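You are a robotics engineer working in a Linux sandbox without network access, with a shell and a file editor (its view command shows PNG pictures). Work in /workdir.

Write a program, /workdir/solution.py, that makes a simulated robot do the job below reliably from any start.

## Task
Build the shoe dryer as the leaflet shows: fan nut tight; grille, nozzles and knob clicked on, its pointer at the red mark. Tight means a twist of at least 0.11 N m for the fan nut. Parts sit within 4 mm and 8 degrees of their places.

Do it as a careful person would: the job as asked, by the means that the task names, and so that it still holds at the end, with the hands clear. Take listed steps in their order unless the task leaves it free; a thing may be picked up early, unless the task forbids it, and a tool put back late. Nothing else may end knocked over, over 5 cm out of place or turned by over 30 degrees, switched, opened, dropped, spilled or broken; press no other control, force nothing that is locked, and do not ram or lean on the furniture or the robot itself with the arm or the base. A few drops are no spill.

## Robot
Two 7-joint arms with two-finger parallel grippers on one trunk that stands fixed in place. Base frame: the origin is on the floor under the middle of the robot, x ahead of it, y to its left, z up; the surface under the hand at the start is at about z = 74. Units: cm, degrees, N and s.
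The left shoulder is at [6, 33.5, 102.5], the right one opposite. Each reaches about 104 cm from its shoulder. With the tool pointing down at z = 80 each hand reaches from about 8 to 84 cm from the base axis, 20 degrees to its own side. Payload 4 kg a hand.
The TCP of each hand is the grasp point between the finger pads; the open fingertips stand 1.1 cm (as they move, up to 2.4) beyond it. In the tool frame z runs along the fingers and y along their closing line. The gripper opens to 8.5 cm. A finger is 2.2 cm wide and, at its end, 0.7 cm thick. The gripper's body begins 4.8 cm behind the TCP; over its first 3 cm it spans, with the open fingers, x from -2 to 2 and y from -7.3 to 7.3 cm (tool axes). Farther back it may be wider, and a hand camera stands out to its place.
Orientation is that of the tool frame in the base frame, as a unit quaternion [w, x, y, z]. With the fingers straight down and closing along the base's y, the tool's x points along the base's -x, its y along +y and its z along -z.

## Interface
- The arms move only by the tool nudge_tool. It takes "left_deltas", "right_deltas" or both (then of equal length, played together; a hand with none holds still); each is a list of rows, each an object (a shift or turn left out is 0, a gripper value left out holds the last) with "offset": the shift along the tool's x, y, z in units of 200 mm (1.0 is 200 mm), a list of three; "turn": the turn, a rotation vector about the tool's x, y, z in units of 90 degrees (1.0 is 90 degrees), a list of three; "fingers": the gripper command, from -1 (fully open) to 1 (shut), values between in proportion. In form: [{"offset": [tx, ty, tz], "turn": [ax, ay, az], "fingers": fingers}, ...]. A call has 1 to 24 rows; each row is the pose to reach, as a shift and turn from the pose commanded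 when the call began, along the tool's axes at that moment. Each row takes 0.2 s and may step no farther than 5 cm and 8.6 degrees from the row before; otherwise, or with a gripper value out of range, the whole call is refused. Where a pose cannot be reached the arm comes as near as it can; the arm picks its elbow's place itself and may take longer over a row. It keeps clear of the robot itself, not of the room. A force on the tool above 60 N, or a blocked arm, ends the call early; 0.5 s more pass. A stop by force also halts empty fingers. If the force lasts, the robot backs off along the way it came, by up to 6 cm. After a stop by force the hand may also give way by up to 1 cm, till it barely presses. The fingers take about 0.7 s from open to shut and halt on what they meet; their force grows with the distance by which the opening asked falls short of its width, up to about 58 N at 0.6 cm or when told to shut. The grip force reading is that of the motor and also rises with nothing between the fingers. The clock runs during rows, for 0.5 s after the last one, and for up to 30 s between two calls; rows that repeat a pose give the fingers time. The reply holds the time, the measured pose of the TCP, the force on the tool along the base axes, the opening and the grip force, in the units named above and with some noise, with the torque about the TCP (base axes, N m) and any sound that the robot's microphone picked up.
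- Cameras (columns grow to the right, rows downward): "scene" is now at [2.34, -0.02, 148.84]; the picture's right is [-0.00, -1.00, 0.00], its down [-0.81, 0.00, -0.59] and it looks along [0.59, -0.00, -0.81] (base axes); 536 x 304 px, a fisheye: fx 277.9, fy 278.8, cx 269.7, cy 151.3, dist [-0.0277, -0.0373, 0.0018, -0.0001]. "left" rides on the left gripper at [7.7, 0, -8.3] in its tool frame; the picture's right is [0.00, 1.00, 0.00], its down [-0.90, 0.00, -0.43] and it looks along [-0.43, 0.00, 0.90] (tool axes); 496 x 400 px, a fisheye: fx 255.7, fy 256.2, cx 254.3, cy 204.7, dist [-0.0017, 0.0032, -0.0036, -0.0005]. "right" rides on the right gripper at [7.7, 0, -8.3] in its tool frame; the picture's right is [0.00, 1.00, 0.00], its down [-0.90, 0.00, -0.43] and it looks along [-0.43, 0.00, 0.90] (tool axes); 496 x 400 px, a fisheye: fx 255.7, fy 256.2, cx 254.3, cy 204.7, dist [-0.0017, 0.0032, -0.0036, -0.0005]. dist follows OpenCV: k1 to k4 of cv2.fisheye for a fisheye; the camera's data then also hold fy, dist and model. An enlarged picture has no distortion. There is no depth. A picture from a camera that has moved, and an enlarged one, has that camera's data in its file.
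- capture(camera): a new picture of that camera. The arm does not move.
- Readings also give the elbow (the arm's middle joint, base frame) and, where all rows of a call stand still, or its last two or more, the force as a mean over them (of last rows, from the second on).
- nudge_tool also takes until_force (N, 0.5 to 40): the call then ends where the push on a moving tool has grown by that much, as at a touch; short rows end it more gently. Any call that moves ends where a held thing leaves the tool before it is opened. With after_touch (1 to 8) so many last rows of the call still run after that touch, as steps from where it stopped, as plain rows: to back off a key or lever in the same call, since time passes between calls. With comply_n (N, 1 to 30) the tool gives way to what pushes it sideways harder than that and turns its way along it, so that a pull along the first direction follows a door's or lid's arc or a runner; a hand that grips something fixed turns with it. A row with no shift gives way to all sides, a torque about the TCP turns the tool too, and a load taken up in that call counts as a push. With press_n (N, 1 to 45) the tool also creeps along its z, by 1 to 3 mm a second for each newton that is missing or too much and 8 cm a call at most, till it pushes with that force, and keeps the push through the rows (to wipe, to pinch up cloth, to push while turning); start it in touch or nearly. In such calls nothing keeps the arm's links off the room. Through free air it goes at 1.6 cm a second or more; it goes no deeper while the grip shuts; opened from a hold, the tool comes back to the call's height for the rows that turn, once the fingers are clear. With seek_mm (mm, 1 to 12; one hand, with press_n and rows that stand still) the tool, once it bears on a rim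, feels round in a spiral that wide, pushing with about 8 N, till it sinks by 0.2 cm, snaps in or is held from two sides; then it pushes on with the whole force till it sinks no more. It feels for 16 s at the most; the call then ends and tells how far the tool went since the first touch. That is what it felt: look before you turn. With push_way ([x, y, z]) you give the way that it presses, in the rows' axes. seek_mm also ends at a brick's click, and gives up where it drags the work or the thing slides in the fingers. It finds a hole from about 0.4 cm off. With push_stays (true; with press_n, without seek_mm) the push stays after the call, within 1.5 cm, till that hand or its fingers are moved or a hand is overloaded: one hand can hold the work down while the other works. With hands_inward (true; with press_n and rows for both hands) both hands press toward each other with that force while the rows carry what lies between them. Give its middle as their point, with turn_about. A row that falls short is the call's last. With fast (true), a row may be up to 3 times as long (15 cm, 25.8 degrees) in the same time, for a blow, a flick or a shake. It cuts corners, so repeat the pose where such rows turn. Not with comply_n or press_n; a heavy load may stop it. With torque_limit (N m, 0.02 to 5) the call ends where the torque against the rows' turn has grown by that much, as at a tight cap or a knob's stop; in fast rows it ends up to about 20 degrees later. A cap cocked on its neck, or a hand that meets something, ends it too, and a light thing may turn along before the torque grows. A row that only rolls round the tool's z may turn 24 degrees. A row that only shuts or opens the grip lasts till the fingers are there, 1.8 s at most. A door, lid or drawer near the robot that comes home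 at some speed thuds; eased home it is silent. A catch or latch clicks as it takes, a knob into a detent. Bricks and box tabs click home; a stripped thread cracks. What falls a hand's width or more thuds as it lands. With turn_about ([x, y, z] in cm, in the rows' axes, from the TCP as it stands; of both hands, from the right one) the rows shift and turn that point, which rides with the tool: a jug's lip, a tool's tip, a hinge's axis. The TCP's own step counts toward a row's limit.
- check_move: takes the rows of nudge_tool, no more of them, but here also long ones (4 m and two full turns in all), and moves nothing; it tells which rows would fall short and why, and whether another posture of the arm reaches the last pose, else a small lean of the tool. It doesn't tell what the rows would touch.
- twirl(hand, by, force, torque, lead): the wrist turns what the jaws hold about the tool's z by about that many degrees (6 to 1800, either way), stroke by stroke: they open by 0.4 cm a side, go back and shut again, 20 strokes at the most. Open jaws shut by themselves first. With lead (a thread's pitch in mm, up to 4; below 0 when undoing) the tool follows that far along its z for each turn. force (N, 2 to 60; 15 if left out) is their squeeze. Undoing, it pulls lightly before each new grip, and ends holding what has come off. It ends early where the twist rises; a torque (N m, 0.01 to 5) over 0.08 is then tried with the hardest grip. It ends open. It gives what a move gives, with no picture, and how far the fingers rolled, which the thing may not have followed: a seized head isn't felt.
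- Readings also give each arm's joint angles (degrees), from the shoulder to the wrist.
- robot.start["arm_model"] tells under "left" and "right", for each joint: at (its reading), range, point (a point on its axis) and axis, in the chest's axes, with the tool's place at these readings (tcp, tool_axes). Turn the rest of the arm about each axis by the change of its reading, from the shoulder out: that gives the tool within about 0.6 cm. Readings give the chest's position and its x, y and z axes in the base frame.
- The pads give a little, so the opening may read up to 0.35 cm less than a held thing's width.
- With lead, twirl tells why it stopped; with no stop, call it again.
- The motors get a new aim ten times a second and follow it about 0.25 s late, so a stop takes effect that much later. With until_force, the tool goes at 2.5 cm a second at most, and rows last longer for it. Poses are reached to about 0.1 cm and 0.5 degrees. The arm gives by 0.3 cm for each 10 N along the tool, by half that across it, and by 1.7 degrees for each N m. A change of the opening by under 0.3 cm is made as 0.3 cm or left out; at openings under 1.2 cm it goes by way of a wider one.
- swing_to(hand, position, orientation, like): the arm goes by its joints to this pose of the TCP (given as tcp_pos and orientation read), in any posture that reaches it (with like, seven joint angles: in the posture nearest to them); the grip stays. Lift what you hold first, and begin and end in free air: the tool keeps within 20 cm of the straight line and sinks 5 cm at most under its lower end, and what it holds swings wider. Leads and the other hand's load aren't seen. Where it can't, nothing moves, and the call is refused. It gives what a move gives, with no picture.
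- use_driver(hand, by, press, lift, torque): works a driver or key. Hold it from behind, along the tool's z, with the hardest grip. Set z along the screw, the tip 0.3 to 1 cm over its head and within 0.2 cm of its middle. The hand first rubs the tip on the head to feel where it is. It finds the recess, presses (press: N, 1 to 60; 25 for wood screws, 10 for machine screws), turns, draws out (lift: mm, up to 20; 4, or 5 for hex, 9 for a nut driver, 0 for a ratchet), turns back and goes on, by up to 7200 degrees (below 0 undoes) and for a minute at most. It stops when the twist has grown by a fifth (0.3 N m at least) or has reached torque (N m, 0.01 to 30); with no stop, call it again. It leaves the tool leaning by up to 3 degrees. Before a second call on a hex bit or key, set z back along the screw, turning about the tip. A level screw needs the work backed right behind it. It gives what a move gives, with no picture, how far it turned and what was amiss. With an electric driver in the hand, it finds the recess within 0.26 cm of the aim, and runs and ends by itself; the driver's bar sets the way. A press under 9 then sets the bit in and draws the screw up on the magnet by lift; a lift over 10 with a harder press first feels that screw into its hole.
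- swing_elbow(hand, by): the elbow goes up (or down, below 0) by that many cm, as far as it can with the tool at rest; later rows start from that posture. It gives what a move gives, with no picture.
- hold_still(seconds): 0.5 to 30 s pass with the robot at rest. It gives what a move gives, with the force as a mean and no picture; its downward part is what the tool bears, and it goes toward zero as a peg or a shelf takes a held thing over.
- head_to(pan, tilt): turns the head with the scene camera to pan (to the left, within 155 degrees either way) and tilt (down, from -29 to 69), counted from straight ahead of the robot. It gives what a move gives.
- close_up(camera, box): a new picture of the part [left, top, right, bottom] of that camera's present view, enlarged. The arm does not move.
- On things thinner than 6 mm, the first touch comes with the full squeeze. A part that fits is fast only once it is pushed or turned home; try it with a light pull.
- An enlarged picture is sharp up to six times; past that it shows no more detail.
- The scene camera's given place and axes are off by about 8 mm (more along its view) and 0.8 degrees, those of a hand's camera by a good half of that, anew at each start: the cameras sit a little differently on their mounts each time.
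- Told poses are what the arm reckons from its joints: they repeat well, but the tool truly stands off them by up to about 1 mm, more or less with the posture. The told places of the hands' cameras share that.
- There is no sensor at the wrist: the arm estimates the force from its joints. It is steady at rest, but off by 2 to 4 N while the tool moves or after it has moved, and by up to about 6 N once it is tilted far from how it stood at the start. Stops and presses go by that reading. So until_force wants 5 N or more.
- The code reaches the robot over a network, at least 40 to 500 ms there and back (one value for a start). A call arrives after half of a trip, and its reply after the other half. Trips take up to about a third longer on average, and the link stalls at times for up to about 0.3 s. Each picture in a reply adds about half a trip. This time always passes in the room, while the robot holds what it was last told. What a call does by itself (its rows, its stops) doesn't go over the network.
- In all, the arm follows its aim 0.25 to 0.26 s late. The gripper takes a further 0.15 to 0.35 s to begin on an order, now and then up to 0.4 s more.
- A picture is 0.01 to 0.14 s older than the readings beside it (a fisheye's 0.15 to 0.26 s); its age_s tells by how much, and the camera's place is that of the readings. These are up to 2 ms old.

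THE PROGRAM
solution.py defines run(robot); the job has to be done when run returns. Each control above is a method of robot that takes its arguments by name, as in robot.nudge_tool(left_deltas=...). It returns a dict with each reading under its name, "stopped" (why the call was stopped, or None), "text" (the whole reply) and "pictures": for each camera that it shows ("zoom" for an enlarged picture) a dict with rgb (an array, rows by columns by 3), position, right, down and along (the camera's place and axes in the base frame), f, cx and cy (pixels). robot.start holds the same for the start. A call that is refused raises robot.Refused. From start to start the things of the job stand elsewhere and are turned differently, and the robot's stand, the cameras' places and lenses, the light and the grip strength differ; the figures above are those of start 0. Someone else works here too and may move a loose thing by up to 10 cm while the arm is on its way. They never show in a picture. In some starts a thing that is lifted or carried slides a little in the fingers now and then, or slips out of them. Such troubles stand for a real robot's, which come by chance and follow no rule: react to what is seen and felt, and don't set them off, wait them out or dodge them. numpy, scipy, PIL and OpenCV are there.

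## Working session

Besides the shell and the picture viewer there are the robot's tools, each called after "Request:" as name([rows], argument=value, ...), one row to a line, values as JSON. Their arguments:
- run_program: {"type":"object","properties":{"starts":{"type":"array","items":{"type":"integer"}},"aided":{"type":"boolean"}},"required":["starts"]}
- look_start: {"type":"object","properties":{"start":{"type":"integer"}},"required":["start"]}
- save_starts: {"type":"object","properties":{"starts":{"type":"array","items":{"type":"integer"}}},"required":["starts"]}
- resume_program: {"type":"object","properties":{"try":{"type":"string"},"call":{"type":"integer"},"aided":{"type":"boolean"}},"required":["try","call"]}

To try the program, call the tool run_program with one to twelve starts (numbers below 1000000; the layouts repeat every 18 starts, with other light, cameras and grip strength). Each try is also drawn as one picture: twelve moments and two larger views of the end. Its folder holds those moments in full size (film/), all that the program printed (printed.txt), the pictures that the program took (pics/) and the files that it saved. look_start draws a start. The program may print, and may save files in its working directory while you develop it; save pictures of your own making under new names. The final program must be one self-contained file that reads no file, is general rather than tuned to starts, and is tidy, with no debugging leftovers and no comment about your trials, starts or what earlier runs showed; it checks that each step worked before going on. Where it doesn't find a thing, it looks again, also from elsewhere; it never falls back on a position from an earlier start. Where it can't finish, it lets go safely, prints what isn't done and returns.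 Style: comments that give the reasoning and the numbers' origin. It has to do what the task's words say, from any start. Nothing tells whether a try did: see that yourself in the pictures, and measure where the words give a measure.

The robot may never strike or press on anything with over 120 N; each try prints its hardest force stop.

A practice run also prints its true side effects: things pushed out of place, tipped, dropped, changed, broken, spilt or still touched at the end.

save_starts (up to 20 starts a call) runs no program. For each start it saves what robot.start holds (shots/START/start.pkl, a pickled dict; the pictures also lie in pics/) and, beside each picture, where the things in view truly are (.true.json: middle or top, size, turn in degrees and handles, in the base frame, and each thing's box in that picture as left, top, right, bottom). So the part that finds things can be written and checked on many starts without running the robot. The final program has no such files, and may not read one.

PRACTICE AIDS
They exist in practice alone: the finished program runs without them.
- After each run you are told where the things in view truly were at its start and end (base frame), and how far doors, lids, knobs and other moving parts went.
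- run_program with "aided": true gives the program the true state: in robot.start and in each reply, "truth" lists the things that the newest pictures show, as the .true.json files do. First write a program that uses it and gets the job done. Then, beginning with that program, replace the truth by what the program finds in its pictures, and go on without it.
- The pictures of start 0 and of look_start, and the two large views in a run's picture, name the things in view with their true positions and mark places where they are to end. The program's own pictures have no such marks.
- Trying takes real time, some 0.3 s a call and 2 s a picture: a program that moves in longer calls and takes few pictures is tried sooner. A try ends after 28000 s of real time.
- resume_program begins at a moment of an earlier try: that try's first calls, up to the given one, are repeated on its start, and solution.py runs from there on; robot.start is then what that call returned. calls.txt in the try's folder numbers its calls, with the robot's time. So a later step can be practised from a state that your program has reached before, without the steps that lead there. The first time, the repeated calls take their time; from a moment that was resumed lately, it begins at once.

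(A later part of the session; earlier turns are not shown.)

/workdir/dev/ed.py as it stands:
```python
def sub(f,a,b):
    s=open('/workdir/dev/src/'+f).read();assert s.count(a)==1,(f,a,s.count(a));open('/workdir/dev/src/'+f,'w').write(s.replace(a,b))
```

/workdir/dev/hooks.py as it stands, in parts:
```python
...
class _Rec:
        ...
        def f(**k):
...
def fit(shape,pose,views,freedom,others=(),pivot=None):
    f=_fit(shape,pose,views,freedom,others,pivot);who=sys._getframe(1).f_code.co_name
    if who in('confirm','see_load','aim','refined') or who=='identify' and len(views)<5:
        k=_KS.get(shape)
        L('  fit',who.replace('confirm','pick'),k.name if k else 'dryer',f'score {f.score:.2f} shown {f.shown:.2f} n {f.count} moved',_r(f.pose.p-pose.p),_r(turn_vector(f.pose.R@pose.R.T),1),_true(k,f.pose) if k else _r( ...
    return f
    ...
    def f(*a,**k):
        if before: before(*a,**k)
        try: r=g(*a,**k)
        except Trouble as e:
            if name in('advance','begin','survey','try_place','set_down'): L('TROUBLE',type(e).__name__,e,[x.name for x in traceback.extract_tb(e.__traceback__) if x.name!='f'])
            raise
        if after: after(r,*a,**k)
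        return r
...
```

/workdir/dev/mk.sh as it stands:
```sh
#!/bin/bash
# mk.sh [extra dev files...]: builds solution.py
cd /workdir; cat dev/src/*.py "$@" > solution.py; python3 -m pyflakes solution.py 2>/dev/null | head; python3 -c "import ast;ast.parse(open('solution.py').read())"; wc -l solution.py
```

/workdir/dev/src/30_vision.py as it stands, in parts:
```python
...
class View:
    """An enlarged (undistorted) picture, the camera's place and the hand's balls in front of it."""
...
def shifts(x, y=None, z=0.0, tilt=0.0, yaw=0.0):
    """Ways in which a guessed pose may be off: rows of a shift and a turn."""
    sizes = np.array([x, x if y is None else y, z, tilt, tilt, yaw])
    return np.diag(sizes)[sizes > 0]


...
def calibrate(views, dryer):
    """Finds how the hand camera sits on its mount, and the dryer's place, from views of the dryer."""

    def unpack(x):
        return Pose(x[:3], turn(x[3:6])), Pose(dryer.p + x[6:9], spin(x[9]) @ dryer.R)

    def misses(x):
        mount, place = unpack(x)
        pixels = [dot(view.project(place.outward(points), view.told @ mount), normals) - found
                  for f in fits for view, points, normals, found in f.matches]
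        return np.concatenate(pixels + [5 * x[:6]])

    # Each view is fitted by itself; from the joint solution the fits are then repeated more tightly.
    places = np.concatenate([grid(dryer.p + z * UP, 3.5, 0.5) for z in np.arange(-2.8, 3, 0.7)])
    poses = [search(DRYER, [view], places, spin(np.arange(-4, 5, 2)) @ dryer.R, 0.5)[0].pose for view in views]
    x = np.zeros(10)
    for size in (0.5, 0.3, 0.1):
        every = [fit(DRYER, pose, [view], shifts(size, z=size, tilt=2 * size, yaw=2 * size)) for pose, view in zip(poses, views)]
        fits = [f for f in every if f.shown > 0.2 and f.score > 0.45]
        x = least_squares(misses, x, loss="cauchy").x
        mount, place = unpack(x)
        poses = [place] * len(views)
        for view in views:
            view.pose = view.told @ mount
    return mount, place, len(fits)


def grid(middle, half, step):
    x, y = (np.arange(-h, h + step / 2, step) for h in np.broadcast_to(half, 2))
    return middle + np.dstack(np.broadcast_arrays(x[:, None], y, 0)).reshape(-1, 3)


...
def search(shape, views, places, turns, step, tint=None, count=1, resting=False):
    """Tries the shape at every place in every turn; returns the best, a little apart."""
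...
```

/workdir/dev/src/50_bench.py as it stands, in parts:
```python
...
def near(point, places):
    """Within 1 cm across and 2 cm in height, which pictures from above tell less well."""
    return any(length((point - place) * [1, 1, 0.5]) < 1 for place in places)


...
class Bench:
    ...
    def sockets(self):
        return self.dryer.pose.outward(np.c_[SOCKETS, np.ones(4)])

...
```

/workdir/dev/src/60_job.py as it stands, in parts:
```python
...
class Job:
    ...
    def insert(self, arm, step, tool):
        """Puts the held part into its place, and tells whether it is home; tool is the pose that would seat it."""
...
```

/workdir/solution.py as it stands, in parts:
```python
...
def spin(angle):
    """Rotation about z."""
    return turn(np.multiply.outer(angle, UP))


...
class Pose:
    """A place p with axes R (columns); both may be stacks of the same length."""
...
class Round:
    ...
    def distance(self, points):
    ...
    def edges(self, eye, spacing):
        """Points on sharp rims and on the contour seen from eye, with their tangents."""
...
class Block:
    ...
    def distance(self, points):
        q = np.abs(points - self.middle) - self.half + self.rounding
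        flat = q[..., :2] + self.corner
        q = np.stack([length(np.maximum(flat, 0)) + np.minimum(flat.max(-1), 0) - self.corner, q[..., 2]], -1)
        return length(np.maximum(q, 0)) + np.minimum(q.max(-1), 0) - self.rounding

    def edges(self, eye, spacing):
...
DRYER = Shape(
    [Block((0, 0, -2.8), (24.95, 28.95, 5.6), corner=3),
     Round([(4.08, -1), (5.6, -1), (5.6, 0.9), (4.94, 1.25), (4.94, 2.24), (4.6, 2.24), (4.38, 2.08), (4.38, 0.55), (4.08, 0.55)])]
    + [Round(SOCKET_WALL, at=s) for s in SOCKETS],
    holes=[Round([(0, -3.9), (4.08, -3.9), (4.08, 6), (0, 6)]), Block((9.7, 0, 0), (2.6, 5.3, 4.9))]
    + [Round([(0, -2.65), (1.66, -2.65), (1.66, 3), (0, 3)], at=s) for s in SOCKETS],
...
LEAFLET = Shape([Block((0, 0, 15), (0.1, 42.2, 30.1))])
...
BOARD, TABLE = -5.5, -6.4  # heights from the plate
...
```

```bash
cd /workdir; cat dev/src/50_bench.py
```

```text
# ---------------------------------------------------------------------------- the bench

def directions(tilts, step):
    """Turns that point z evenly all round, at each of these tilts."""
    return np.concatenate([spin(np.linspace(0, 360, int(360 * np.sin(np.radians(tilt)) / step) + 1, endpoint=False))
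                           @ lean(tilt) for tilt in tilts])


def near(point, places):
    """Within 1 cm across and 2 cm in height, which pictures from above tell less well."""
    return any(length((point - place) * [1, 1, 0.5]) < 1 for place in places)


def twist(a, b):
    """By how much two upright poses are turned against each other."""
    return abs(wrap(heading(a.R[:, 0]) - heading(b.R[:, 0])))


def laden_balls(opening, load=None):
    """The hand's balls, with points on what it holds."""
    if load is None:
        return hand_balls(opening)
    points = load.hull[::len(load.hull) // 70 + 1]
    return np.r_[hand_balls(opening), np.c_[points, np.zeros(len(points))]]


@dataclass
class Plan:
    """How to take a part and where to leave it."""
    merit: float
    arm: Arm
    part: Thing
    grip: Grip
    grasp: Pose  # the tool in the part's frame
    goal: Pose  # the part in the room


class Bench:
    """What stands on the table, as far as the pictures have shown it, and the ways between."""

    def __init__(self, dryer, obstacles):
        self.dryer, self.obstacles = Thing(DRYER, dryer), obstacles
        self.built, self.loose = {}, []
        self.bare = np.empty((0, 4))  # places on the board, and how far it is bare round them
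        self.doubts = []  # places where a part was not as it had seemed from afar
        self.mishaps = []  # places of the hand when a part went missing
        self.touches = []  # places where the fingers met something unseen
        self.entered = set()  # steps whose part has been let go in its place

    def things(self, *left_out):
        return [t for t in (self.dryer, *self.obstacles, *self.built.values(), *self.loose) if t not in left_out]

    def level(self, height):
        return self.dryer.pose.p[2] + height

    def seat(self, step):
        return self.dryer.pose @ step.pose

    def stands(self, pose):
        return pose.tilt < 1 and abs(pose.p[2] - self.level(BOARD)) < 0.45

    def settle(self, part):
        """The board's height is better known than that of a part on it."""
        gap = part.hull[:, 2].min() - self.level(BOARD)
        if abs(gap) < 0.45:
            part.pose = part.pose.raised(-gap)

    def pointer_is_off(self, part):
        return part.kind is KNOB and twist(part.pose, self.dryer.pose) > 8

    def looks_home(self, part, step):
        """One picture tells a height only to about 0.4 cm; the touch tells the rest."""
        return part and part.pose.tilt < 8 and part.middle[2] < self.level(step.seat) + part.shape.middle[2] + 0.7

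    def sockets(self):
        return self.dryer.pose.outward(np.c_[SOCKETS, np.ones(4)])

    def move_dryer(self, pose):
        shift = pose @ self.dryer.pose.inverse()
        for thing in (self.dryer, *self.built.values()):
            thing.pose = shift @ thing.pose

    # ------------------------------------------------------------------------ finding

    def find_dryer(self, views, hiding=()):
        """Follows the dryer, which stands loose and may be pushed by 10 cm."""
        def refined(pose):
            others = [*self.built.values(), *hiding]
            return fit(DRYER, pose, views, shifts(0.4, yaw=1.5), others)

        found = refined(self.dryer.pose)
        if found.score < 0.45:
            turns = spin(np.arange(-30, 31, 2)) @ self.dryer.pose.R
            self.move_dryer(search(DRYER, views, grid(self.dryer.pose.p, 12, 0.6), turns, 0.6)[0].pose)
            found = refined(self.dryer.pose)
        if found.score < 0.35:
            raise Trouble("the dryer is not to be seen")
        self.move_dryer(found.pose)

    def identify(self, kind, pose, views, freedom, others):
        """Fits a part, turned as its mark says; without its pointer an upright knob is no knob."""
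        found = fit(kind.shape, pose, views, freedom, others)
        if kind.mark:
            pose, contrast = read_mark(kind, found.pose, views)
            if kind is KNOB and pose.tilt < 30:
                found = fit(kind.shape, pose, views, shifts(0.1, yaw=3), others)
                found.score += 0.3 if contrast > 0.4 else -0.3
            else:
                found.pose = pose
        return found

    def resolve(self, part, views):
        """Finds from close pictures just how a part lies, and which way up."""
        kind, step = part.kind, np.clip(100 / part.shape.size, 8, 20)
        low = np.r_[part.middle[:2], part.hull[:, 2].min()]
        places = np.concatenate([grid(low + z * UP, 2, 0.4) for z in np.arange(-1, 1.1, 0.4)])
        # Any attitude may occur, but on its side is the commonest and the hardest to see.
        ranges = directions(np.linspace(0, 180, int(180 / step) + 1), step), directions([90], step / 2)
        poses = [part.pose] + [search(kind.shape, views, places, turns, 0.4, kind.tint, 1, True)[0].pose for turns in ranges]
        poses += [pose @ kind.shape.turned_over for pose in poses]
        freedom = shifts(0.4, z=0.4, tilt=step / 2, yaw=step / 2)
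        return max((self.identify(kind, pose, views, freedom, self.things(part)) for pose in poses),
                   key=lambda f: f.support * (1 - f.pose.tilt / 2000))

    def confirm(self, part, views):
        """Tells whether a part lies as it was thought to, and corrects its pose."""
        kind, others, upright = part.kind, self.things(part), part.pose.tilt < 10
        freedom = shifts(0.8, z=0.03, yaw=5 * bool(kind.mark or not upright))
        found = fit(kind.shape, part.pose, views, freedom, others)
        # From afar a fallen part can pass for a standing one; from close by it then reaches 0.55, the right pose 0.64 or more.
        if found.score < (0.58 if self.stands(part.pose) and not near(part.pose.p, self.doubts) else 0.4):
            return False
        if upright and kind is not CARTRIDGE:
            if fit(kind.shape, found.pose @ kind.shape.turned_over, views, freedom, others).support > found.support:
                return False
        if upright and kind is KNOB and twist(read_mark(kind, found.pose, views)[0], found.pose) > 8:
            return False
        part.pose = found.pose
        return True

    def may_rest(self, part):
        """A real part bears on something and overlaps nothing."""
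        things = self.things()
        return (min(part.hull[:, 2].min() - self.level(BOARD), *(t.distance(part.hull).min() for t in things)) < 0.8
                and not any(part.overlaps(t) or t.overlaps(part) for t in things))

    def has_double(self, part):
        """An empty socket, or a drawing on the leaflet, can pass for a part with 0.12 more than chance gives."""
        return near(part.middle, self.sockets()) or any(t.shape is LEAFLET and t.distance(part.hull).min() < 3 for t in self.obstacles)

    def admit(self, finds, least):
        """Takes, and returns, the best finds that are still wanted and leave room for one another."""
        before = len(self.loose)
        for kind, found in sorted(finds, key=lambda f: -f[1].support):
            part = Thing(kind.shape, found.pose, kind)
            if self.missing()[kind] and found.score > least + 0.12 * self.has_double(part) and self.may_rest(part):
                self.loose.append(part)
        return self.loose[before:]

    def missing(self):
        return Counter(s.kind for s in STEPS if s not in self.built) - Counter(p.kind for p in self.loose)

    def ground(self, step):
        """Places round the dryer, as far as the table goes."""
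        places = grid(self.dryer.pose.p, (34, 62), step)
        return places[self.dryer.distance(places - 3 * UP) > 0.5]

    def find_standing(self, views):
        """Looks for all that is not built in, upright on the board; gives the finds that are left in doubt."""
        def take(guesses, known, least):
            finds = [(kind, self.identify(kind, pose, views, shifts(0.45, z=0.3, yaw=8 * (kind is CARTRIDGE)),
                                          [thing for thing in known if thing.pose is not pose]))
                     for kind, pose in guesses if self.missing()[kind]]
            self.admit([(kind, f) for kind, f in finds if self.stands(f.pose) and not near(f.pose.p, self.doubts)
                        and not self.has_double(Thing(kind.shape, f.pose))], least)
            return finds

        # What is still where it was comes before a look-alike elsewhere; a fallen part keeps its pose from close by.
        guesses, known = [(part.kind, part.pose) for part in self.loose], self.things()
        self.loose = [part for part in self.loose if not self.stands(part.pose) and not near(part.pose.p, self.doubts)
                      and fit(part.shape, part.pose, views, shifts(0.1), self.things(part)).score > 0.5]
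        take(guesses, known, 0.5)
        places = self.ground(0.5) + BOARD * UP
        for kind, count in self.missing().items():
            turns = spin(np.arange(0, 180, 15 if kind is CARTRIDGE else 180))
            spare = 6 if kind is KNOB else 3  # the dark knob hardly stands out from the board
            guesses += [(kind, f.pose) for f in search(kind.shape, views, places, turns, 0.5, kind.tint, count + spare, True)]
        take(guesses, self.things(), 0.58)  # chance gives up to 0.4
        return take(guesses, self.things(), 0.47)  # this round knows what the last one's finds hide

    def find_fallen(self, views, leaning):
        """Tries the missing parts in the poses that they come to rest in by themselves, or leaning on something."""
        top, known, finds = grid(self.dryer.pose.p, 15, 0.7), self.things(), []
        places = np.concatenate([self.ground(0.7) + (BOARD - 0.4) * UP] + [top + z * UP for z in np.arange(-3.5, 4, 0.9)])
        places = places[np.min([t.distance(places + UP) for t in known], axis=0) > 0.3]
        for kind in self.missing():
            step = np.clip(130 / kind.shape.size, 9, 25)
            turns = directions(np.arange(step, 180, step) if leaning else (0, 86, 180), step)
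            if kind is CARTRIDGE:
                turns = np.concatenate([turns, turns @ spin(90)])
            freedom = shifts(0.5, z=0.5, tilt=step / 2, yaw=step / 2)
            finds += [(kind, self.identify(kind, rough.pose, views, freedom, known))
                      for rough in search(kind.shape, views, places, turns, 0.7, kind.tint, 10, True)]
        return finds

    def open_board(self, views, height):
        """A map of places at this height over the board, and through which of them a picture sees its green."""
        places = grid(self.dryer.pose.p + (BOARD + height) * UP, (30, 60), 0.5).reshape(121, -1, 3)
        green = [likeness(v, BOARD_TINT, v.project(places)) * v.contains(v.project(places)) for v in views]
        return places, np.max(green, axis=0) > 0.4

    def find_spots(self, views):
        """From afar a small part shows few clear edges, but it leaves a spot on the board that nothing else explains."""
        def in_sight(view, points):
            lines = points + np.arange(-1.5, 20, 0.7)[:, None, None] * unit(view.pose.p - points)
            return view.shows(points) & (np.min([t.distance(lines) for t in self.things()], axis=(0, 1)) > 0.3)

        places, green = self.open_board(views, 1.1)
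        nearby = ~green & (distance_transform_edt(~green) < 14)
        seen = np.zeros((len(views), *green.shape), bool)
        seen[:, nearby] = [in_sight(view, places[nearby]) for view in views]
        odd = 1.0 * seen.any(0)
        spots, finds = uniform_filter(odd, 3) * (uniform_filter(odd, 17) < 0.25), []  # 1.5 to 4 cm wide
        while spots.max() > 0.5:
            row, column = np.unravel_index(np.argmax(gaussian_filter(spots, 1.5)), spots.shape)
            spot, witnesses = places[row, column], [view for view, sees in zip(views, seen[:, row, column]) if sees]
            spots[length(places - spot) < 4] = 0
            for kind in self.missing():
                tints = [likeness(v, kind.tint, v.project(spot[None, None])) for v in witnesses]
                if kind.shape.size < 5 and tints and np.median(tints) > 0.6:
                    finds.append((kind, Fit(Pose(spot - 1.1 * UP), 0.5, count=sum(v.pixel_size(spot) ** -2 for v in witnesses))))
        return finds

    def leads(self, views, doubtful):
        """Batches of finds to follow up, the likelier first, for as long as a part is missing."""
        resting = [*doubtful, *self.find_fallen(views, leaning=False)]
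        yield resting
        if self.missing():
            yield self.find_spots(views)
        if self.missing():
            yield resting + self.find_fallen(views, leaning=True)

    def find_bare(self, views):
        places, green = self.open_board(views, 0)
        room = 0.5 * distance_transform_edt(green)
        self.bare = np.dstack([places, room])[room > 2]

    # ------------------------------------------------------------------------ planning

    @staticmethod
    def gaps(tools, balls, things, floor):
        """The room round each ball, for a stack of tool poses."""
        points = tools.outward(balls[:, :3])
        room = points[..., 2] - floor
        for thing in things:
            room = np.minimum(room, thing.distance(points))
        return room - balls[:, 3]

    def route(self, arm, start, goal, balls, things, floor):
        """The lowest way that stays 2 cm clear of everything, or None if none is within reach."""
        straight = arm.way(start, goal)
        bow = np.outer(np.sin(np.linspace(0, np.pi, len(straight))), unit(np.cross(UP, goal.p - start.p)))
        ways = [Pose(straight.p + detour * bow, straight.R) for detour in (0, 6, -6, 12, -12, 20, -20)]
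        if arm.load and arm.load.shape.size < 5:  # the fingers could not get it out of a socket: not over them
            ways.sort(key=lambda way: np.sum(length((way.p[:, None] - self.sockets())[..., :2]).min(0) < 4))
        lifts = np.arange(0, 30, 1.5)[:, None]
        for way in ways:
            blocked = self.gaps(way.raised(lifts), balls, things, floor).min(-1) < 2
            z = maximum_filter1d(way.p[:, 2] + (blocked * (lifts + 1.5)).max(0), 3)
            way = way.at_height(np.minimum(np.maximum.accumulate(z), np.maximum.accumulate(z[::-1])[::-1]))
            if arm.slack(way).min() > min(arm.slack(start), 0) - 1:
                return Pose.join([start[None], way, goal[None]])
        return None

    def viewpoint(self, arm, part, taken):
        """A clear pose with a free sight of the part, from another side than the views taken."""
        slants = [(0, 0)] + [(22, toward) for toward in (0, 90, 180, 270)]
        tools = Pose.join([arm.vantage(part.middle, distance + part.shape.size / 2, roll, *slant)[None]
                           for distance, roll, slant in product((17, 25), range(-135, 136, 45), slants)])
        rays, others = (tools @ arm.camera).p - part.middle, self.things(part)
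        lines = part.middle + np.linspace(0.1, 1, 19)[:, None, None] * rays
        sight = np.min([thing.distance(lines) for thing in others], axis=(0, 1))
        apart = np.min([length(unit(rays) - unit(v.pose.p - part.middle)) for v in taken] + [0 * sight + 0.7], axis=0)
        merit = np.minimum(sight, 2) / 2 + 3 * apart - length(rays) / 30 - np.abs(arm.posture(tools)[1][:, 6]) / 600
        room = self.gaps(tools, hand_balls(arm.width), self.things(), self.level(BOARD)).min(-1)
        return tools[np.argmax(merit - 10 * (room < 2) - 10 * (arm.slack(tools) < 0))]

    def rate(self, arms, tools, balls, things, floor):
        """How well each arm can come to each pose, work its fingers there and leave; -inf if it can't."""
        way = Pose.join([tools.backed(np.array([[0], [2], [4], [7]])), tools.raised(np.array([[3], [7]]))])
        gaps = self.gaps(way, balls, things, floor).min(0)
        slack = np.array([arm.slack(way).min(0) for arm in arms])
        rolls = np.array([arm.posture(tools)[1][:, 6] for arm in arms])
        tilts = 180 - tools.tilt
        # Wanted: reach to spare, room round the hand, an easy wrist, an upright tool that closes level.
        merit = (np.minimum(slack, 6) / 4 - np.exp(-gaps / 0.7).sum(-1) / 3 - (rolls / 180) ** 2
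                 - tilts / 25 - (tilts / 45) ** 2 - 8 * np.abs(tools.R[:, 2, 1]))
        return np.where((gaps.min(-1) > 0) & (slack > 0), merit, -np.inf)

    def plans(self, arms, part, grips, goals, keyed=False):
        """The best plan for each arm, grip and tilt.

        goals(grip, tilt) gives the poses in which the part may be left when it is held at the grip's first yaw.
        """
        others, board = self.things(part), self.level(BOARD)
        floor = np.clip(part.hull[:, 2].min(), self.level(TABLE), board)
        for grip, tilt in ((grip, tilt) for grip in grips for tilt in grip.tilts):
            grasps, places = grip.tools(tilt), goals(grip, tilt)
            balls = np.r_[hand_balls(grip.opening), hand_balls(grip.width + 0.3)]
            if not len(places) or self.gaps(grasps[0].backed(np.arange(5)), balls, [Thing(part.shape, Pose())], -np.inf).min() < 0:
                continue
            take = self.rate(arms, part.pose @ grasps, balls, others, floor)
            leave = self.rate(arms, places @ grasps[0], balls, others, board)
            for arm, merits in zip(arms, take[:, :, None] + leave[:, None]):
                if keyed:  # left only in the turn that goes with its grasp
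                    merits = np.where(np.eye(len(merits)), merits, -np.inf)
                a, b = np.unravel_index(np.argmax(merits), merits.shape)
                if merits[a, b] > -np.inf:
                    yield Plan(merits[a, b] - 4 * abs(grip.aside), arm, part, grip, grasps[a], places[b] @ grasps[0] @ grasps[a].inverse())

    def fittings(self, arms, part, step):
        """Plans that bring a part to its place, if no other loose part lies in the way there."""
        seat = self.seat(step).raised(step.fall)
        arriving = Thing(part.shape, self.seat(step).raised(step.depth))
        if any(arriving.overlaps(other) or other.overlaps(arriving) for other in self.loose if other is not part):
            return []
        return self.plans(arms, part, part.kind.grips, lambda grip, tilt: seat @ Pose(R=spin(np.array(grip.yaws) - grip.yaws[0])),
                          keyed=part.kind is KNOB)

    def restings(self, part, R):
        """The part in this attitude, turned all round, on a few roomy spots of bare board near it."""
        turns = spin(np.arange(0, 360, 30)) @ R
        hull = (part.shape.hull - part.shape.middle) @ R.T
        poses = Pose(-hull[:, 2].min() * UP, turns) @ Pose(-part.shape.middle)
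        places, radius = self.bare[:, :3], length(hull[:, :2]).max()
        room = np.min([t.distance(places + 1.5 * UP) for t in self.things()], axis=0) - radius
        bare = self.bare[:, 3] - min(radius, 4)
        merit = np.minimum(room, 6) + np.minimum(bare, 2) - length(places - part.middle) / 8
        free, found = (room > 1) & (bare > 0), [poses[:0]]
        for other in self.loose:
            if other is not part and not self.stands(other.pose):  # the hand will need room there
                free &= length(places - other.middle) > 13
        while free.any() and len(found) < 9:
            spot = places[free][np.argmax(merit[free])]
            found.append(Pose(spot) @ poses)
            free &= length(places - spot) > 7
        return Pose.join(found)

    def ease(self, arms, part, places, grip, grasps):
        """How well the part could be taken up again from each of these places."""
        room = hand_balls(grip.opening), self.things(part), self.level(BOARD)
        return np.max([self.rate(arms, places @ grasp, *room) for grasp in grasps], axis=(0, 1))

    def standings(self, arms, part):
        """Plans that stand a part upright on bare board, where it can be taken from above."""
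        places, first = self.restings(part, np.eye(3)), part.kind.grips[0]
        places = places[self.ease(arms, part, places, first, first.tools(0)[::4]) > -np.inf]
        grips = [replace(grip, tilts=Grip.tilts) for grip in part.kind.grips]
        grips += [grip.slanted(30, 45, 60, 75) for grip in part.kind.waists if part.pose.tilt > 40]
        return self.plans(arms, part, grips, lambda grip, tilt: places)

    def layings(self, arms, part):
        """Plans that lay a part on its side, at such a place and turn that it can then be stood up."""
        @cache
        def easy(grip, side):
            places = self.restings(part, lean(-90 * side) @ spin(-grip.yaws[0]))
            ease = self.ease(arms, part, places, grip, (grip.tools(45 * side)[0], grip.tools(-45 * side)[len(grip.yaws) // 2]))
            return places[ease > ease.max(initial=-np.inf) - 1.5]

        for waist in part.kind.waists if part.pose.tilt > 40 else ():
            grip = replace(waist, height=part.shape.top - waist.height) if part.pose.tilt > 135 else waist
            yield from self.plans(arms, part, [grip.slanted(*range(45, 151, 15))], lambda _, tilt: easy(waist, np.sign(tilt)))

    def movings(self, arms, part):
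        """Plans that only bring a part out into the open as it lies, gripped across, corner to corner or end to end."""
        grips = [replace(waist, height=part.shape.top / 2, width=np.abs(spin(roll)[0, :2]) @ (waist.width, part.shape.top),
                         tilts=(tilt,), roll=roll, aside=aside)
                 for waist, aside in product(part.kind.waists, (0, 0.6, -0.6))
                 for tilt, roll in ((0, 0), (180, 0), *product([90], range(0, 180, 30)))]
        return self.plans(arms, part, [grip for grip in grips if grip.width < 7.6],
                          lambda grip, tilt: self.restings(part, DOWN_AXES @ grip.tools(tilt).R[0].T))

    def shifting(self, arms, parts):
        """A plan that brings one of these parts a step nearer to where it can be fitted from, or None."""
        neighbours = [other for other in self.loose if other not in parts
                      and any(other.distance(part.middle[None] + 5 * UP) < 8 for part in parts)]
        for chosen, planner in product((parts, neighbours), (self.standings, self.layings, self.movings)):
            plan = self.best(plan for part in chosen for plan in planner(arms, part))
            if plan:
                return plan
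        return None

    def best(self, plans):
        """The best of the plans whose part can also be carried all the way."""
        for plan in sorted(plans, key=lambda plan: -plan.merit):
            balls = laden_balls(plan.grip.width, Thing(plan.part.shape, plan.grasp.inverse()))
            start, goal = ((pose @ plan.grasp).raised(3) for pose in (plan.part.pose, plan.goal))
            if self.route(plan.arm, start, goal, balls, self.things(plan.part), self.level(LOW)):
                return plan
        return None
```

```bash
cd /workdir; cat dev/src/60_job.py
```

```text
# ---------------------------------------------------------------------------- the job

class Job:
    """Takes the steps in order; after any trouble it looks the bench over and goes on from there."""

    def __init__(self, robot):
        self.robot, readings = robot, dict(robot.start)
        self.arms = [Arm(robot, side, readings) for side in ("left", "right")]
        self.bench = None
        self.plan = None  # for the part in work

    # ------------------------------------------------------------------------ moving

    def go(self, arm, goal, height=LOW):
        """Goes round all that is known, and over the given height in case something has been moved."""
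        bench = self.bench
        room = laden_balls(arm.width, arm.load), bench.things(), bench.level(height)
        hubs = (arm.vantage(bench.dryer.pose.p, 35, roll) for roll in (0, 90, -90))
        for stops in ([arm.pose, goal], *([arm.pose, hub, goal] for hub in (*hubs, arm.park))):
            legs = [bench.route(arm, start, end, *room) for start, end in zip(stops, stops[1:])]
            if all(legs):
                break
        else:
            raise Trouble(f"no clear way for the {arm.side} arm")
        reply = arm.follow(Pose.join(legs), 2.5 if arm.load else 4.5)
        if reply["stopped"] or length(arm.pose.p - goal.p) > 1.5:
            raise Trouble(f"the {arm.side} arm was held up")

    def park(self, arm):
        if length(arm.pose.p - arm.park.p) > 2:
            self.go(arm, arm.park, HIGH)
        if arm.twisted:
            arm.swing(arm.park)

    def travel(self, arm, goal, height=LOW):
        for other in self.arms:
            if other is not arm or arm.twisted and not arm.load:
                self.park(other)
        self.go(arm, goal, height)

    # ------------------------------------------------------------------------ looking

    def look_ahead(self):
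        """Finds the dryer and the leaflet roughly, with the head; the table is at about 74."""
        for pan, tilt in ((0, 55), (20, 48), (-20, 48), (0, 65)):
            self.robot.head_to(pan=pan, tilt=tilt)
            near, wide = (View(self.robot.close_up(camera="scene", box=box)["pictures"]["zoom"], Pose(), (0, 0), np.empty((0, 4)))
                          for box in ([150, 50, 390, 250], [130, 20, 440, 270]))
            rough = search(DRYER, [near], grid(np.array([55, 0, 74 - TABLE]), (20, 28), 0.8), spin(np.arange(0, 180, 4)), 0.8)[0]
            # Only the slot tells one end from the other; the dial is meant to face the user.
            poses = [rough.pose @ Pose(R=spin(angle)) for angle in (0, 180)]
            found = max((fit(DRYER, pose, [near], shifts(0.6, z=0.6, tilt=1, yaw=3)) for pose in poses), key=lambda f: f.score)
            if found.score > 0.45:
                card = search(LEAFLET, [wide], grid(np.array([80, 0, 74]), (25, 60), 1), spin(np.arange(-20, 21, 3)) @ lean(31),
                              1, resting=True)[0]
                dryer = Pose(found.pose.p, spin(heading(found.pose.R[:, 0]))).at_height(74 - TABLE)
                return Bench(dryer, [Thing(LEAFLET, card.pose)] if card.score > 0.3 else [])
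        raise Trouble("the dryer is not to be seen")

    def overview(self, arm, out=0):
        """Pictures of the arm's half of the table, from over the tallest part; out widens the round."""
        views = []
        for x, y in ((-13, 14), (-13 - out, 38 + out), (7 + out, 38 + out), (7 + out, 14 - out)):
            target = self.bench.dryer.pose.p + (x, y * arm.sign, BOARD)
            self.travel(arm, arm.vantage(target, 41), HIGH)
            views.append(arm.view())
        return views

    def tune_camera(self, arm, views):
        """Learns the camera's errors of place and colour from the dryer, seen from all round."""
        bench, close = self.bench, []
        for how in ((30, 135), (24, 45, 18, 90), (20, 0, 20), (24, -45, 18, -90), (30, -135)):
            self.travel(arm, arm.vantage(bench.dryer.pose.p, *how))
            close.append(arm.view())
        mount, pose, agreeing = calibrate(close + views, bench.dryer.pose)
        if agreeing < 5 or length(mount.p) > 3:
            raise Trouble(f"the {arm.side} camera's pictures of the dryer disagree")
        arm.mount = mount
        bench.move_dryer(pose)
        plate = pose.outward(patch((-2, 0, 2), (-11, -9, 9, 11), [0]))
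        arm.white = np.median(np.concatenate([sample(v.tint, v.project(plate)[None])[0][v.shows(plate)] for v in close]), axis=0)
        for view in views:
            view.tint -= np.float32(arm.white)

    def begin(self):
        for arm in self.arms:
            arm.grip(0)
            arm.swing(arm.park)
        self.bench, views = self.look_ahead(), []
        for arm in self.arms:
            own = self.overview(arm)
            self.tune_camera(arm, own)
            views += own
        self.bench.find_dryer(views)
        self.follow_up(views, self.bench.find_standing(views))
        self.bench.find_bare(views)

    def survey(self, step):
        """Finds everything anew; a part that is wanted and not seen is sought in its place and farther out."""
        bench, views = self.bench, []
        for out in (0, 14):
            for arm in self.arms:
                arm.grip(0)
                views += self.overview(arm, out)
            bench.find_dryer(views)
            doubtful = bench.find_standing(views)
            if (bench.missing()[step.kind] or step in bench.entered) and not out:
                self.attempt(self.try_place, step)
            for place in reversed(bench.mishaps):
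                if bench.missing() and not out:
                    with suppress(Trouble):
                        self.follow_up(self.close_views(Thing(ZONE, Pose(place).at_height(bench.level(0)))))
            self.follow_up(views, doubtful)
            if not bench.missing()[step.kind]:
                break
        bench.mishaps = bench.mishaps[-2:] if bench.missing() else []
        bench.find_bare(views)

    def follow_up(self, views, doubtful=()):
        """Looks from close by at whatever may be one of the parts that do not stand plainly on the board."""
        bench, tried = self.bench, defaultdict(list)
        for finds in bench.leads(views, doubtful):
            for _ in range(3):
                fresh = [(kind, f) for kind, f in finds if not near(Thing(kind.shape, f.pose).middle, tried[kind])]
                for part in bench.admit(fresh, 0.45):
                    tried[part.kind].append(part.middle)
                    closer = []
                    with suppress(Trouble):
                        closer = [(part.kind, self.examine(part))]
                    bench.loose.remove(part)
                    bench.admit(closer, 0.55)

    def close_views(self, thing):
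        """Pictures from three sides."""
        arm, views = min(self.arms, key=lambda arm: length(arm.shoulder - thing.middle)), []
        for _ in range(3):
            self.travel(arm, self.bench.viewpoint(arm, thing, views))
            views.append(arm.view(thing.middle + patch(*[(-1, 1)] * 3) * (thing.shape.size / 3 + 1.5)))
        return views

    def examine(self, part):
        return self.bench.resolve(part, self.close_views(part))

    # ------------------------------------------------------------------------ taking

    def pick(self, plan):
        """Takes a last look from over the part, grips it, and checks the width."""
        arm, part, bench, name = plan.arm, plan.part, self.bench, plan.part.kind.name
        self.plan = plan
        arm.grip(plan.grip.opening)
        self.travel(arm, (part.pose @ plan.grasp).backed(7))
        if not bench.confirm(part, [arm.view(part.hull)]):
            bench.doubts.append(part.pose.p)
            raise Trouble(f"the {name} is not as it was seen")
        tool = part.pose @ plan.grasp
        arm.move(tool.backed(6.5), rest=0)
        arm.feel(tool)
        short = tool.inward(arm.pose.p)
        if length(short) > 0.3:
            if near(arm.pose.p, bench.touches):  # a second time: no picture has shown what is there
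                bench.obstacles += [Thing(BUMP, Pose(tip)) for tip in arm.pose.outward(hand_balls(arm.width)[[0, 1, 13, 14], :3])]
            bench.touches.append(arm.pose.p)
            arm.move(tool.backed(7))
            raise Trouble(f"the fingers met something beside the {name}")
        arm.grip(0)
        if abs(arm.width - plan.grip.width + 0.1) > 0.4:
            bench.doubts.append(part.pose.p)
            arm.grip(plan.grip.opening)
            arm.move(tool.backed(7))
            raise Trouble(f"the fingers did not get the {name}")
        # The pads centre the part between them; only along them does the tool's own miss remain.
        arm.load = Thing(part.shape, Pose(-short * [1, 0, 1]) @ plan.grasp.inverse(), part.kind)
        bench.loose = [other for other in bench.loose if other is not part]

    def carry(self, plan, goal):
        """Lifts the part off its peg or out from between its neighbours, and brings it to the goal."""
        arm = plan.arm
        arm.move(arm.pose.raised(2), step=0.8, rest=0)
        self.travel(arm, goal @ arm.load.pose.inverse())
        if arm.width < plan.grip.width - 0.7:
            arm.load = arm.load if arm.width > 0.4 else None
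            raise Trouble(f"the {plan.part.kind.name} slipped in the fingers")

    def see_load(self, plan, view):
        """A held part can slide along the fingers and tip between them; this finds out how it sits."""
        arm, kind = plan.arm, plan.part.kind
        tool = arm.pose
        freedom = shifts(0.2, 0.12, 0.7) @ np.kron(np.eye(2), tool.R.T)
        freedom = np.r_[freedom, [np.r_[0, 0, 0, 6 * tool.R[:, 1]]]]
        if kind is KNOB:
            freedom = np.r_[freedom, shifts(0, yaw=4)]
        found = fit(kind.shape, tool @ arm.load.pose, [view], freedom, pivot=plan.grip.height * UP)
        if found.score > 0.35:
            arm.load.pose = tool.inverse() @ found.pose
        return arm.held

    def let_go(self, plan):
        arm, part = plan.arm, plan.arm.held
        arm.grip(min(plan.grip.width + 1, 8.5))
        arm.load = None
        arm.move(arm.pose.backed(7), step=1.5)
        return part

    def set_down(self, plan, goal):
        """Leaves the held part standing or lying at the goal."""
        arm = plan.arm
        self.carry(plan, goal.raised(3.5))
        self.see_load(plan, arm.view(arm.held.hull))
        tool = goal @ arm.load.pose.inverse()
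        arm.move(tool.raised(2), step=1)
        arm.feel(tool.raised(-0.5), force=6)
        if arm.pose.p[2] > tool.p[2] + 0.3:  # the force reading of a tilted tool can stop it in free air
            arm.feel(tool.raised(-0.5), force=6)
        self.bench.loose.append(self.let_go(plan))

    # ------------------------------------------------------------------------ fitting

    def aim(self, plan, step):
        """Sees the held part and its place in one picture, so that the camera's errors cancel."""
        arm, bench = plan.arm, self.bench
        spun = bench.seat(step).inverse() @ plan.goal
        view = arm.view(np.r_[arm.held.hull, bench.seat(step).at_height(bench.level(0)).outward(patch((-7, 7), (-7, 7), [0]))])
        part = self.see_load(plan, view)
        found = fit(DRYER, bench.dryer.pose, [view], shifts(0.4, yaw=0.3), [part, *bench.things(bench.dryer)], step.pose.p)
        if found.score < 0.33:
            raise Trouble("the dryer is not where it was seen")
        bench.move_dryer(found.pose)
        seat = bench.seat(step)
        if step.at in SOCKETS:  # these fits leave under 1 mm, so the socket is fitted alone, or its pipe, which has some play
            pipe = next((pipe for below, pipe in bench.built.items() if below.at == step.at and below.kind in PIPES), None)
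            host = pipe or Thing(SOCKET, seat.at_height(bench.level(0)))
            freedom = shifts(0.05, tilt=1) if pipe else shifts(0.15, z=0.2)
            pose = fit(host.shape, host.pose, [view], freedom, [part, *bench.things(host, bench.dryer)], np.zeros(3)).pose
            seat = Pose(pose.p + pose.axis * host.shape.top, seat.R).at_height(seat.p[2])
        tool = seat @ Pose(R=spun.R) @ arm.load.pose.inverse()
        if step.fall and bench.gaps(tool.raised(step.fall), hand_balls(arm.width), [bench.dryer], -np.inf).min() < -0.05:
            raise Trouble(f"the {step.kind.name} has slid too deep between the fingers")
        return tool

    def insert(self, arm, step, tool):
        """Puts the held part into its place, and tells whether it is home; tool is the pose that would seat it."""
        def proud():
            return arm.pose.p[2] - tool.p[2]

        arm.move(tool.raised(step.depth + 0.7), step=1)
        reply = arm.feel(tool.raised(step.fall - 0.5))
        clicked = heard_click(reply)
        if step.kind is NUT:
            arm.screw(90, 0.05)  # so that the thread has it
            return False
        if step.push and proud() > step.depth - 0.25:  # not a strainer: dragged about, it tips between the fingers
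            clicked |= heard_click(arm.nudge([{}] * 2, press_n=10, seek_mm=4, push_way=list(-arm.pose.R[2])))
        if step.push and not clicked:
            clicked = arm.lean_on(step.push, tool.p[2] - 0.6)
        if proud() > (step.fall + 0.1 if step.fall else step.depth - 0.12):
            raise Trouble(f"the {step.kind.name} does not go in")
        if step.fall and not reply["stopped"]:  # under load the arm bends aside, which would cock the part as it is let go
            arm.move(arm.pose.raised(proud() - step.fall + 0.5))
        return clicked or not step.clicks and (not step.push or -0.45 < proud() < 0.3)

    def inspect(self, plan, step):
        """The part as a picture shows it in its place or on the way in, or None."""
        bench, kind = self.bench, step.kind
        poses = Pose(bench.seat(step).p, plan.goal.R).raised(np.arange(0, step.depth + 0.3, 0.7))
        view = plan.arm.view(poses.outward(kind.shape.hull).reshape(-1, 3))

        def best(poses, tilt):
            freedom = shifts(0.1, z=0.6, tilt=tilt)
            return max((bench.identify(kind, pose, [view], freedom, bench.things()) for pose in poses), key=lambda f: f.score)

        found = best(poses[:2] if step.fall else poses, tilt=1.0 * (kind in PIPES))
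        if found.score < 0.7:  # it may be cocked; the freer fit gains up to 0.09 on a part that isn't
            cocked = best(poses, tilt=12)
            found = cocked if cocked.score > max(found.score + 0.1, 0.55) else found
        return Thing(kind.shape, found.pose, kind) if found.score > 0.52 else None

    def tighten(self, plan):
        """Runs the nut down with a new, central grip; 0.15 N m is a third over what is asked."""
        self.pick(plan)
        tight = plan.arm.screw(1800, 0.15, calls=5)  # the thread takes about six turns
        self.let_go(plan)
        if not tight:
            raise Trouble("the nut does not come tight")

    def press(self, arm, step, hard):
        """Pushes on the part's top with the fingertips, which can't slide as a grip does; gives how proud it feels."""
        opening, R = step.kind.straddle, arm.pose.R
        arm.grip(opening)
        corner = np.array([-np.sign(R[2, 0]) * (abs(R[2, 0]) > 0.08), 0, tip_reach(opening)])  # the tips' lowest
        home = Pose(self.bench.seat(step).p + step.kind.shape.top * UP - R @ corner, R)
        arm.move(home.raised(step.depth + 1))
        clicked = heard_click(arm.feel(home.raised(-0.9)))
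        if hard and not clicked and (step.clicks or arm.pose.p[2] > home.p[2] + 0.3):
            clicked = arm.lean_on(50, home.p[2] - 0.6)  # push fits take up to 45 N
        proud = 0 if clicked else arm.pose.p[2] - home.p[2]
        arm.move(arm.pose.backed(7), step=1.5)
        return proud

    def poke(self, arm, step):
        """Levels a strainer that is cocked in its socket, so that it drops; opened 6 mm, the tips bear on its rim."""
        arm.grip(0.6)
        rim = Pose(self.bench.seat(step).raised(step.depth).p, arm.pose.R).backed(tip_reach(0.6))
        arm.move(rim.raised(2.5))
        arm.feel(rim.raised(-1.5))
        arm.lean_on(15, rim.p[2] - 1.8)  # deeper down the fingers are thicker than the socket
        arm.move(arm.pose.backed(8), step=1.5)

    def secure(self, plan, step, home):
        """Checks, by sight and touch, a part that was let go in its place, and brings it home if it isn't."""
        arm, bench = plan.arm, self.bench
        part, proud = self.inspect(plan, step), 0
        if part and step.kind is NUT:
            self.tighten(replace(plan, part=part))
            part = self.inspect(plan, step)
        if not (home and bench.looks_home(part, step)):
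            if step.kind is not STRAINER:
                proud = self.press(arm, step, hard=part and step.push)
            elif part:
                self.poke(arm, step)
            part = self.inspect(plan, step)
        if bench.looks_home(part, step) and abs(proud) < 0.35:
            bench.built[step] = part
        elif part and proud > -0.5:
            bench.loose = [other for other in bench.loose if not other.overlaps(part)] + [part]
            part.pose = self.examine(part).pose  # it is to be lifted out and fitted anew

    def try_place(self, step):
        """A part may have been left in its place unfinished, or have fallen into it."""
        part = Thing(step.kind.shape, self.bench.seat(step).raised(step.fall), step.kind)
        plan = self.bench.best(self.bench.fittings(self.arms, part, step))
        if plan:
            self.travel(plan.arm, (plan.goal @ plan.grasp).backed(7), HIGH)
            self.secure(plan, step, home=step.kind is STRAINER)

    def install(self, plan, step):
        self.pick(plan)
        self.carry(plan, plan.goal.raised(7))  # from here the camera sees past the part into its place
        home = self.insert(plan.arm, step, self.aim(plan, step))
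        self.bench.entered.add(step)
        self.let_go(plan)
        self.secure(plan, step, home)
        if step not in self.bench.built:
            raise Trouble(f"the {step.kind.name} is not home")

    # ------------------------------------------------------------------------ the order of work

    def advance(self, step):
        """Does the step, or moves a part so that it can be done."""
        bench, kind = self.bench, step.kind
        parts = [part for part in bench.loose if part.kind is kind]
        if not parts:
            raise Trouble(f"no {kind.name} is to be seen")
        if step in bench.entered and bench.missing()[kind]:
            raise Trouble(f"a {kind.name} may be stuck in its place")
        for part in bench.loose:
            bench.settle(part)
        plan = bench.best(plan for part in parts if part.pose.tilt < 40 for plan in bench.fittings(self.arms, part, step))
        if plan:
            return self.install(plan, step)
        plan = bench.shifting(self.arms, parts)
        if not plan:
            raise Trouble(f"no {kind.name} can be gripped")
        self.pick(plan)
        self.set_down(plan, plan.goal)
        bench.loose[-1].pose = self.examine(bench.loose[-1]).pose  # it settles, and may roll

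    def recover(self):
        """Puts a part that is still held back where it was taken, or else straight down; lets what fell come to rest."""
        plan = self.plan
        if plan:
            arm = plan.arm
            self.bench.mishaps.append(arm.pose.p)
            if arm.load:
                self.bench.doubts.append(plan.part.pose.p)
                with suppress(Trouble):
                    self.set_down(plan, plan.part.pose)
            if arm.load:
                with suppress(Trouble):
                    arm.feel(arm.pose.raised(self.bench.level(TABLE) - arm.held.hull[:, 2].min()), force=6)
                    self.let_go(plan)
        self.robot.hold_still(seconds=3)

    def attempt(self, action, *arguments):
        """Tells whether the action went through; if not, the hands are made free."""
        try:
            action(*arguments)
        except Trouble as trouble:
            print(f"Trouble: {trouble}.")
            self.recover()
            return False
        finally:
            self.plan = self.plan if any(arm.load for arm in self.arms) else None
        return True

    def work(self):
        if not any(self.attempt(self.begin) for _ in range(3)):
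            return
        for step in STEPS:
            known = True  # whether the bench is as it was last seen
            for _ in range(10):
                known = known or self.attempt(self.survey, step)
                if known and step not in self.bench.built:
                    known = self.attempt(self.advance, step)
                if step in self.bench.built:
                    break
            else:
                return


def run(robot):
    job = Job(robot)
    job.work()
    for arm in job.arms if job.bench else ():
        job.attempt(job.park, arm)
    built = job.bench.built if job.bench else {}
    unfitted = Counter(step.kind.name for step in STEPS if step not in built)
    faults = [f"{count} x {name} not fitted" for name, count in unfitted.items()]
    faults += ["the knob's pointer is off the mark" for part in built.values() if job.bench.pointer_is_off(part)]
    print(f"Not done: {', '.join(faults)}." if faults else "The shoe dryer is built.")
```

```bash
cd /workdir; cp -r dev/src dev/src_025; cat > /tmp/e1.py <<'EOF'
import sys
sys.path.insert(0,'dev')
from ed import sub
sub('60_job.py', '''            near, wide = (View(self.robot.close_up(camera="scene", box=box)["pictures"]["zoom"], Pose(), (0, 0), np.empty((0, 4)))
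                          for box in ([150, 50, 390, 250], [130, 20, 440, 270]))
            rough = search(DRYER, [near], grid(np.array([55, 0, 74 - TABLE]), (20, 28), 0.8), spin(np.arange(0, 180, 4)), 0.8)[0]
            # Only the slot tells one end from the other; the dial is meant to face the user.
            poses = [rough.pose @ Pose(R=spin(angle)) for angle in (0, 180)]
            found = max((fit(DRYER, pose, [near], shifts(0.6, z=0.6, tilt=1, yaw=3)) for pose in poses), key=lambda f: f.score)
''', '''            pictures = [self.robot.close_up(camera="scene", box=box)["pictures"]["zoom"]
                        for box in ([150, 50, 390, 250], [130, 20, 440, 270])]
            close, wide = (View(picture, Pose(), (0, 0), np.empty((0, 4))) for picture in pictures)
            places = grid(np.array([55, 0, 74 - TABLE]), (20, 28), 0.8)
            rough = search(DRYER, [close], places, spin(np.arange(0, 180, 4)), 0.8)[0]
            # Only the slot tells one end from the other.
            poses = [rough.pose @ Pose(R=spin(angle)) for angle in (0, 180)]
            found = max((fit(DRYER, pose, [close], shifts(0.6, z=0.6, tilt=1, yaw=3)) for pose in poses), key=lambda f: f.score)
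''')
sub('30_vision.py', '''    """Finds how the hand camera sits on its mount, and the dryer's place, from views of the dryer."""
''', '''    """From views of the dryer: how the hand camera sits on its mount, the dryer's place, and how many views agree."""
''')
sub('50_bench.py', '''        # From afar a fallen part can pass for a standing one; from close by it then reaches 0.55, the right pose 0.64 or more.
''', '''        # From afar a fallen part can pass for a standing one, but from close by little over half of its edges then agree.
''')
sub('50_bench.py', '''        """An empty socket, or a drawing on the leaflet, can pass for a part with 0.12 more than chance gives."""
        return near(part.middle, self.sockets()) or any(t.shape is LEAFLET and t.distance(part.hull).min() < 3 for t in self.obstacles)
''', '''        """An empty socket, or a drawing on the leaflet, shares about an eighth of a part's edges."""
        on_leaflet = any(t.shape is LEAFLET and t.distance(part.hull).min() < 3 for t in self.obstacles)
        return on_leaflet or near(part.middle, self.sockets())
''')
sub('60_job.py', '''        if found.score < 0.7:  # it may be cocked; the freer fit gains up to 0.09 on a part that isn't
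''', '''        if found.score < 0.7:  # it may be cocked; a freer fit always gains a little, so it has to gain a tenth
''')
sub('60_job.py', '''        except Trouble as trouble:
            print(f"Trouble: {trouble}.")
''', '''        except (Trouble, ValueError) as trouble:  # the latter is how a fit fails that has nothing to go by
            print(f"Trouble: {trouble}.")
''')
EOF
python3 /tmp/e1.py; dev/mk.sh; awk 'length>130{print FILENAME": "FNR": "length}' solution.py; grep -n "open(\|pickle\|truth\|import os\|time" solution.py | head; cat dev/hooks.py | head -60
```

```text
1757 solution.py
solution.py: 360: 131
solution.py: 1244: 131
solution.py: 1253: 139
863:        times = np.r_[np.linspace(0, marks[-1], int(marks[-1]) + 2), [marks[-1]] * rest]
864:        way = Pose(np.transpose([np.interp(times, marks, p) for p in way.p.T]), Slerp(marks, turns)(times).as_matrix())
881:        """Pushes down, 3 mm (about 4 N) at a time, until a click, the force or the floor; then eases off."""
1498:            if near(arm.pose.p, bench.touches):  # a second time: no picture has shown what is there


# ======== development hooks (never in the final file)
import pickle,sys,traceback,time as _time
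_CAP=2200
_log=open('log.txt','w');_S={'truth':[],'clock':0,'rec':[],'n':0,'npic':0}
_NM={'fan wheel':'fan wheel','fan nut':'fan nut','filter':'dust filter','grille':'fan grille','knob':'timer knob','cartridge':'scent cartridge','strainer':'lint strainer','short pipe':'short air pipe','long pipe':'long air pipe','blue nozzle':'blue shoe nozzle','orange nozzle':'orange shoe nozzle'}
def L(*a): print(f"[{_S['n']} {_S['clock']:.0f}s]",*a,file=_log,flush=True)
def _r(v,k=2): return np.round(v,k).tolist()
def _true(kind,pose):
    m=pose.outward(kind.shape.middle[None])[0]
    c=[t for t in _S['truth'] if t['name']==_NM[kind.name]]
    if not c: return ''
    t=min(c,key=lambda t:length(m-t['centre']))
    return f"err{_r(m-t['centre'])} truetilt {t['tilt']}"+(f" dyaw {wrap(heading(pose.R[:,0])-t['yaw']-90):.0f}" if kind.mark else '')
class _Rec:
    def __init__(s,robot): s.r=robot;s.start=robot.start;s.Refused=robot.Refused
    def __getattr__(s,name):
        def f(**k):
            try: rep=getattr(s.r,name)(**k)
            except s.r.Refused as e:
                _S['rec'].append((name,k,str(e)));L('REFUSED',name,e);raise
            _S['n']+=1;_S['clock']=rep.get('clock',_S['clock'])
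            if _S['clock']>_CAP: raise RuntimeError('time cap')
            if rep.get('truth'): _S['truth']=rep['truth']
            q=dict(rep);q['pictures']={c:{x:y for x,y in p.items() if x!='rgb'} for c,p in (rep.get('pictures') or {}).items()}
            _S['rec'].append((name,k,q))
            extra=[l for l in rep['text'].split('\n') if l.startswith(('heard','stopped','seek','felt','fingers rolled','press'))]
            if rep['stopped'] or extra:
                side=k.get('hand') or ('left' if 'left_deltas' in k else 'right')
                L('   ',name,{x:y for x,y in k.items() if 'deltas' not in x and x!='push_way'},'z',rep[side+'_tcp_pos'][2],'F',rep[side+'_contact_force'],' / '.join(x[:110] for x in extra) or rep['stopped'])
            return rep
        return f
_KS={s.kind.shape:s.kind for s in STEPS}
_fit=fit
def fit(shape,pose,views,freedom,others=(),pivot=None):
    f=_fit(shape,pose,views,freedom,others,pivot);who=sys._getframe(1).f_code.co_name
    if who in('confirm','see_load','aim','refined') or who=='identify' and len(views)<5:
        k=_KS.get(shape)
        L('  fit',who.replace('confirm','pick'),k.name if k else 'dryer',f'score {f.score:.2f} shown {f.shown:.2f} n {f.count} moved',_r(f.pose.p-pose.p),_r(turn_vector(f.pose.R@pose.R.T),1),_true(k,f.pose) if k else _r(f.pose.p))
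    return f
def _wrap(cls,name,before=None,after=None):
    g=getattr(cls,name)
    def f(*a,**k):
        if before: before(*a,**k)
        try: r=g(*a,**k)
        except Trouble as e:
            if name in('advance','begin','survey','try_place','set_down'): L('TROUBLE',type(e).__name__,e,[x.name for x in traceback.extract_tb(e.__traceback__) if x.name!='f'])
            raise
        if after: after(r,*a,**k)
        return r
    setattr(cls,name,f)
_wrap(Job,'survey');_wrap(Job,'begin')
_wrap(Job,'advance',lambda j,s:L('== step',STEPS.index(s),s.kind.name))
_wrap(Job,'pick',lambda j,p:L(' plan',p.arm.side,f'tilt {180-p.grasp.tilt:.0f} merit {p.merit:.1f} from',_r(p.part.pose.p,1),f'ptilt {p.part.pose.tilt:.0f} to',_r(p.goal.p,1)),lambda r,j,p:L('  gripped',p.arm.width))
_wrap(Job,'insert',None,lambda r,j,a,s,t:L(f'  inserted gap {a.pose.p[2]-t.p[2]:.2f} xy',_r((a.pose.p-t.p)[:2]),'home',r))
_wrap(Arm,'lean_on',None,lambda r,a,fo,fl:L(f'  leaned gap {a.pose.p[2]-fl-.6:.2f} click',r,'lastF',_S['rec'][-2][2][a.side+'_contact_force']))
_wrap(Job,'inspect',None,lambda r,j,p,s:L('  inspect',f'proud {r.middle[2]-j.bench.level(s.seat)-r.shape.middle[2]:.2f}' if r else None))
_wrap(Job,'press',None,lambda r,j,a,s,hard:L(f'  pressed proud {r:.2f}'))
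_wrap(Arm,'swing',lambda a,g:L(' swing',a.side,a.read('joint angles')))
```

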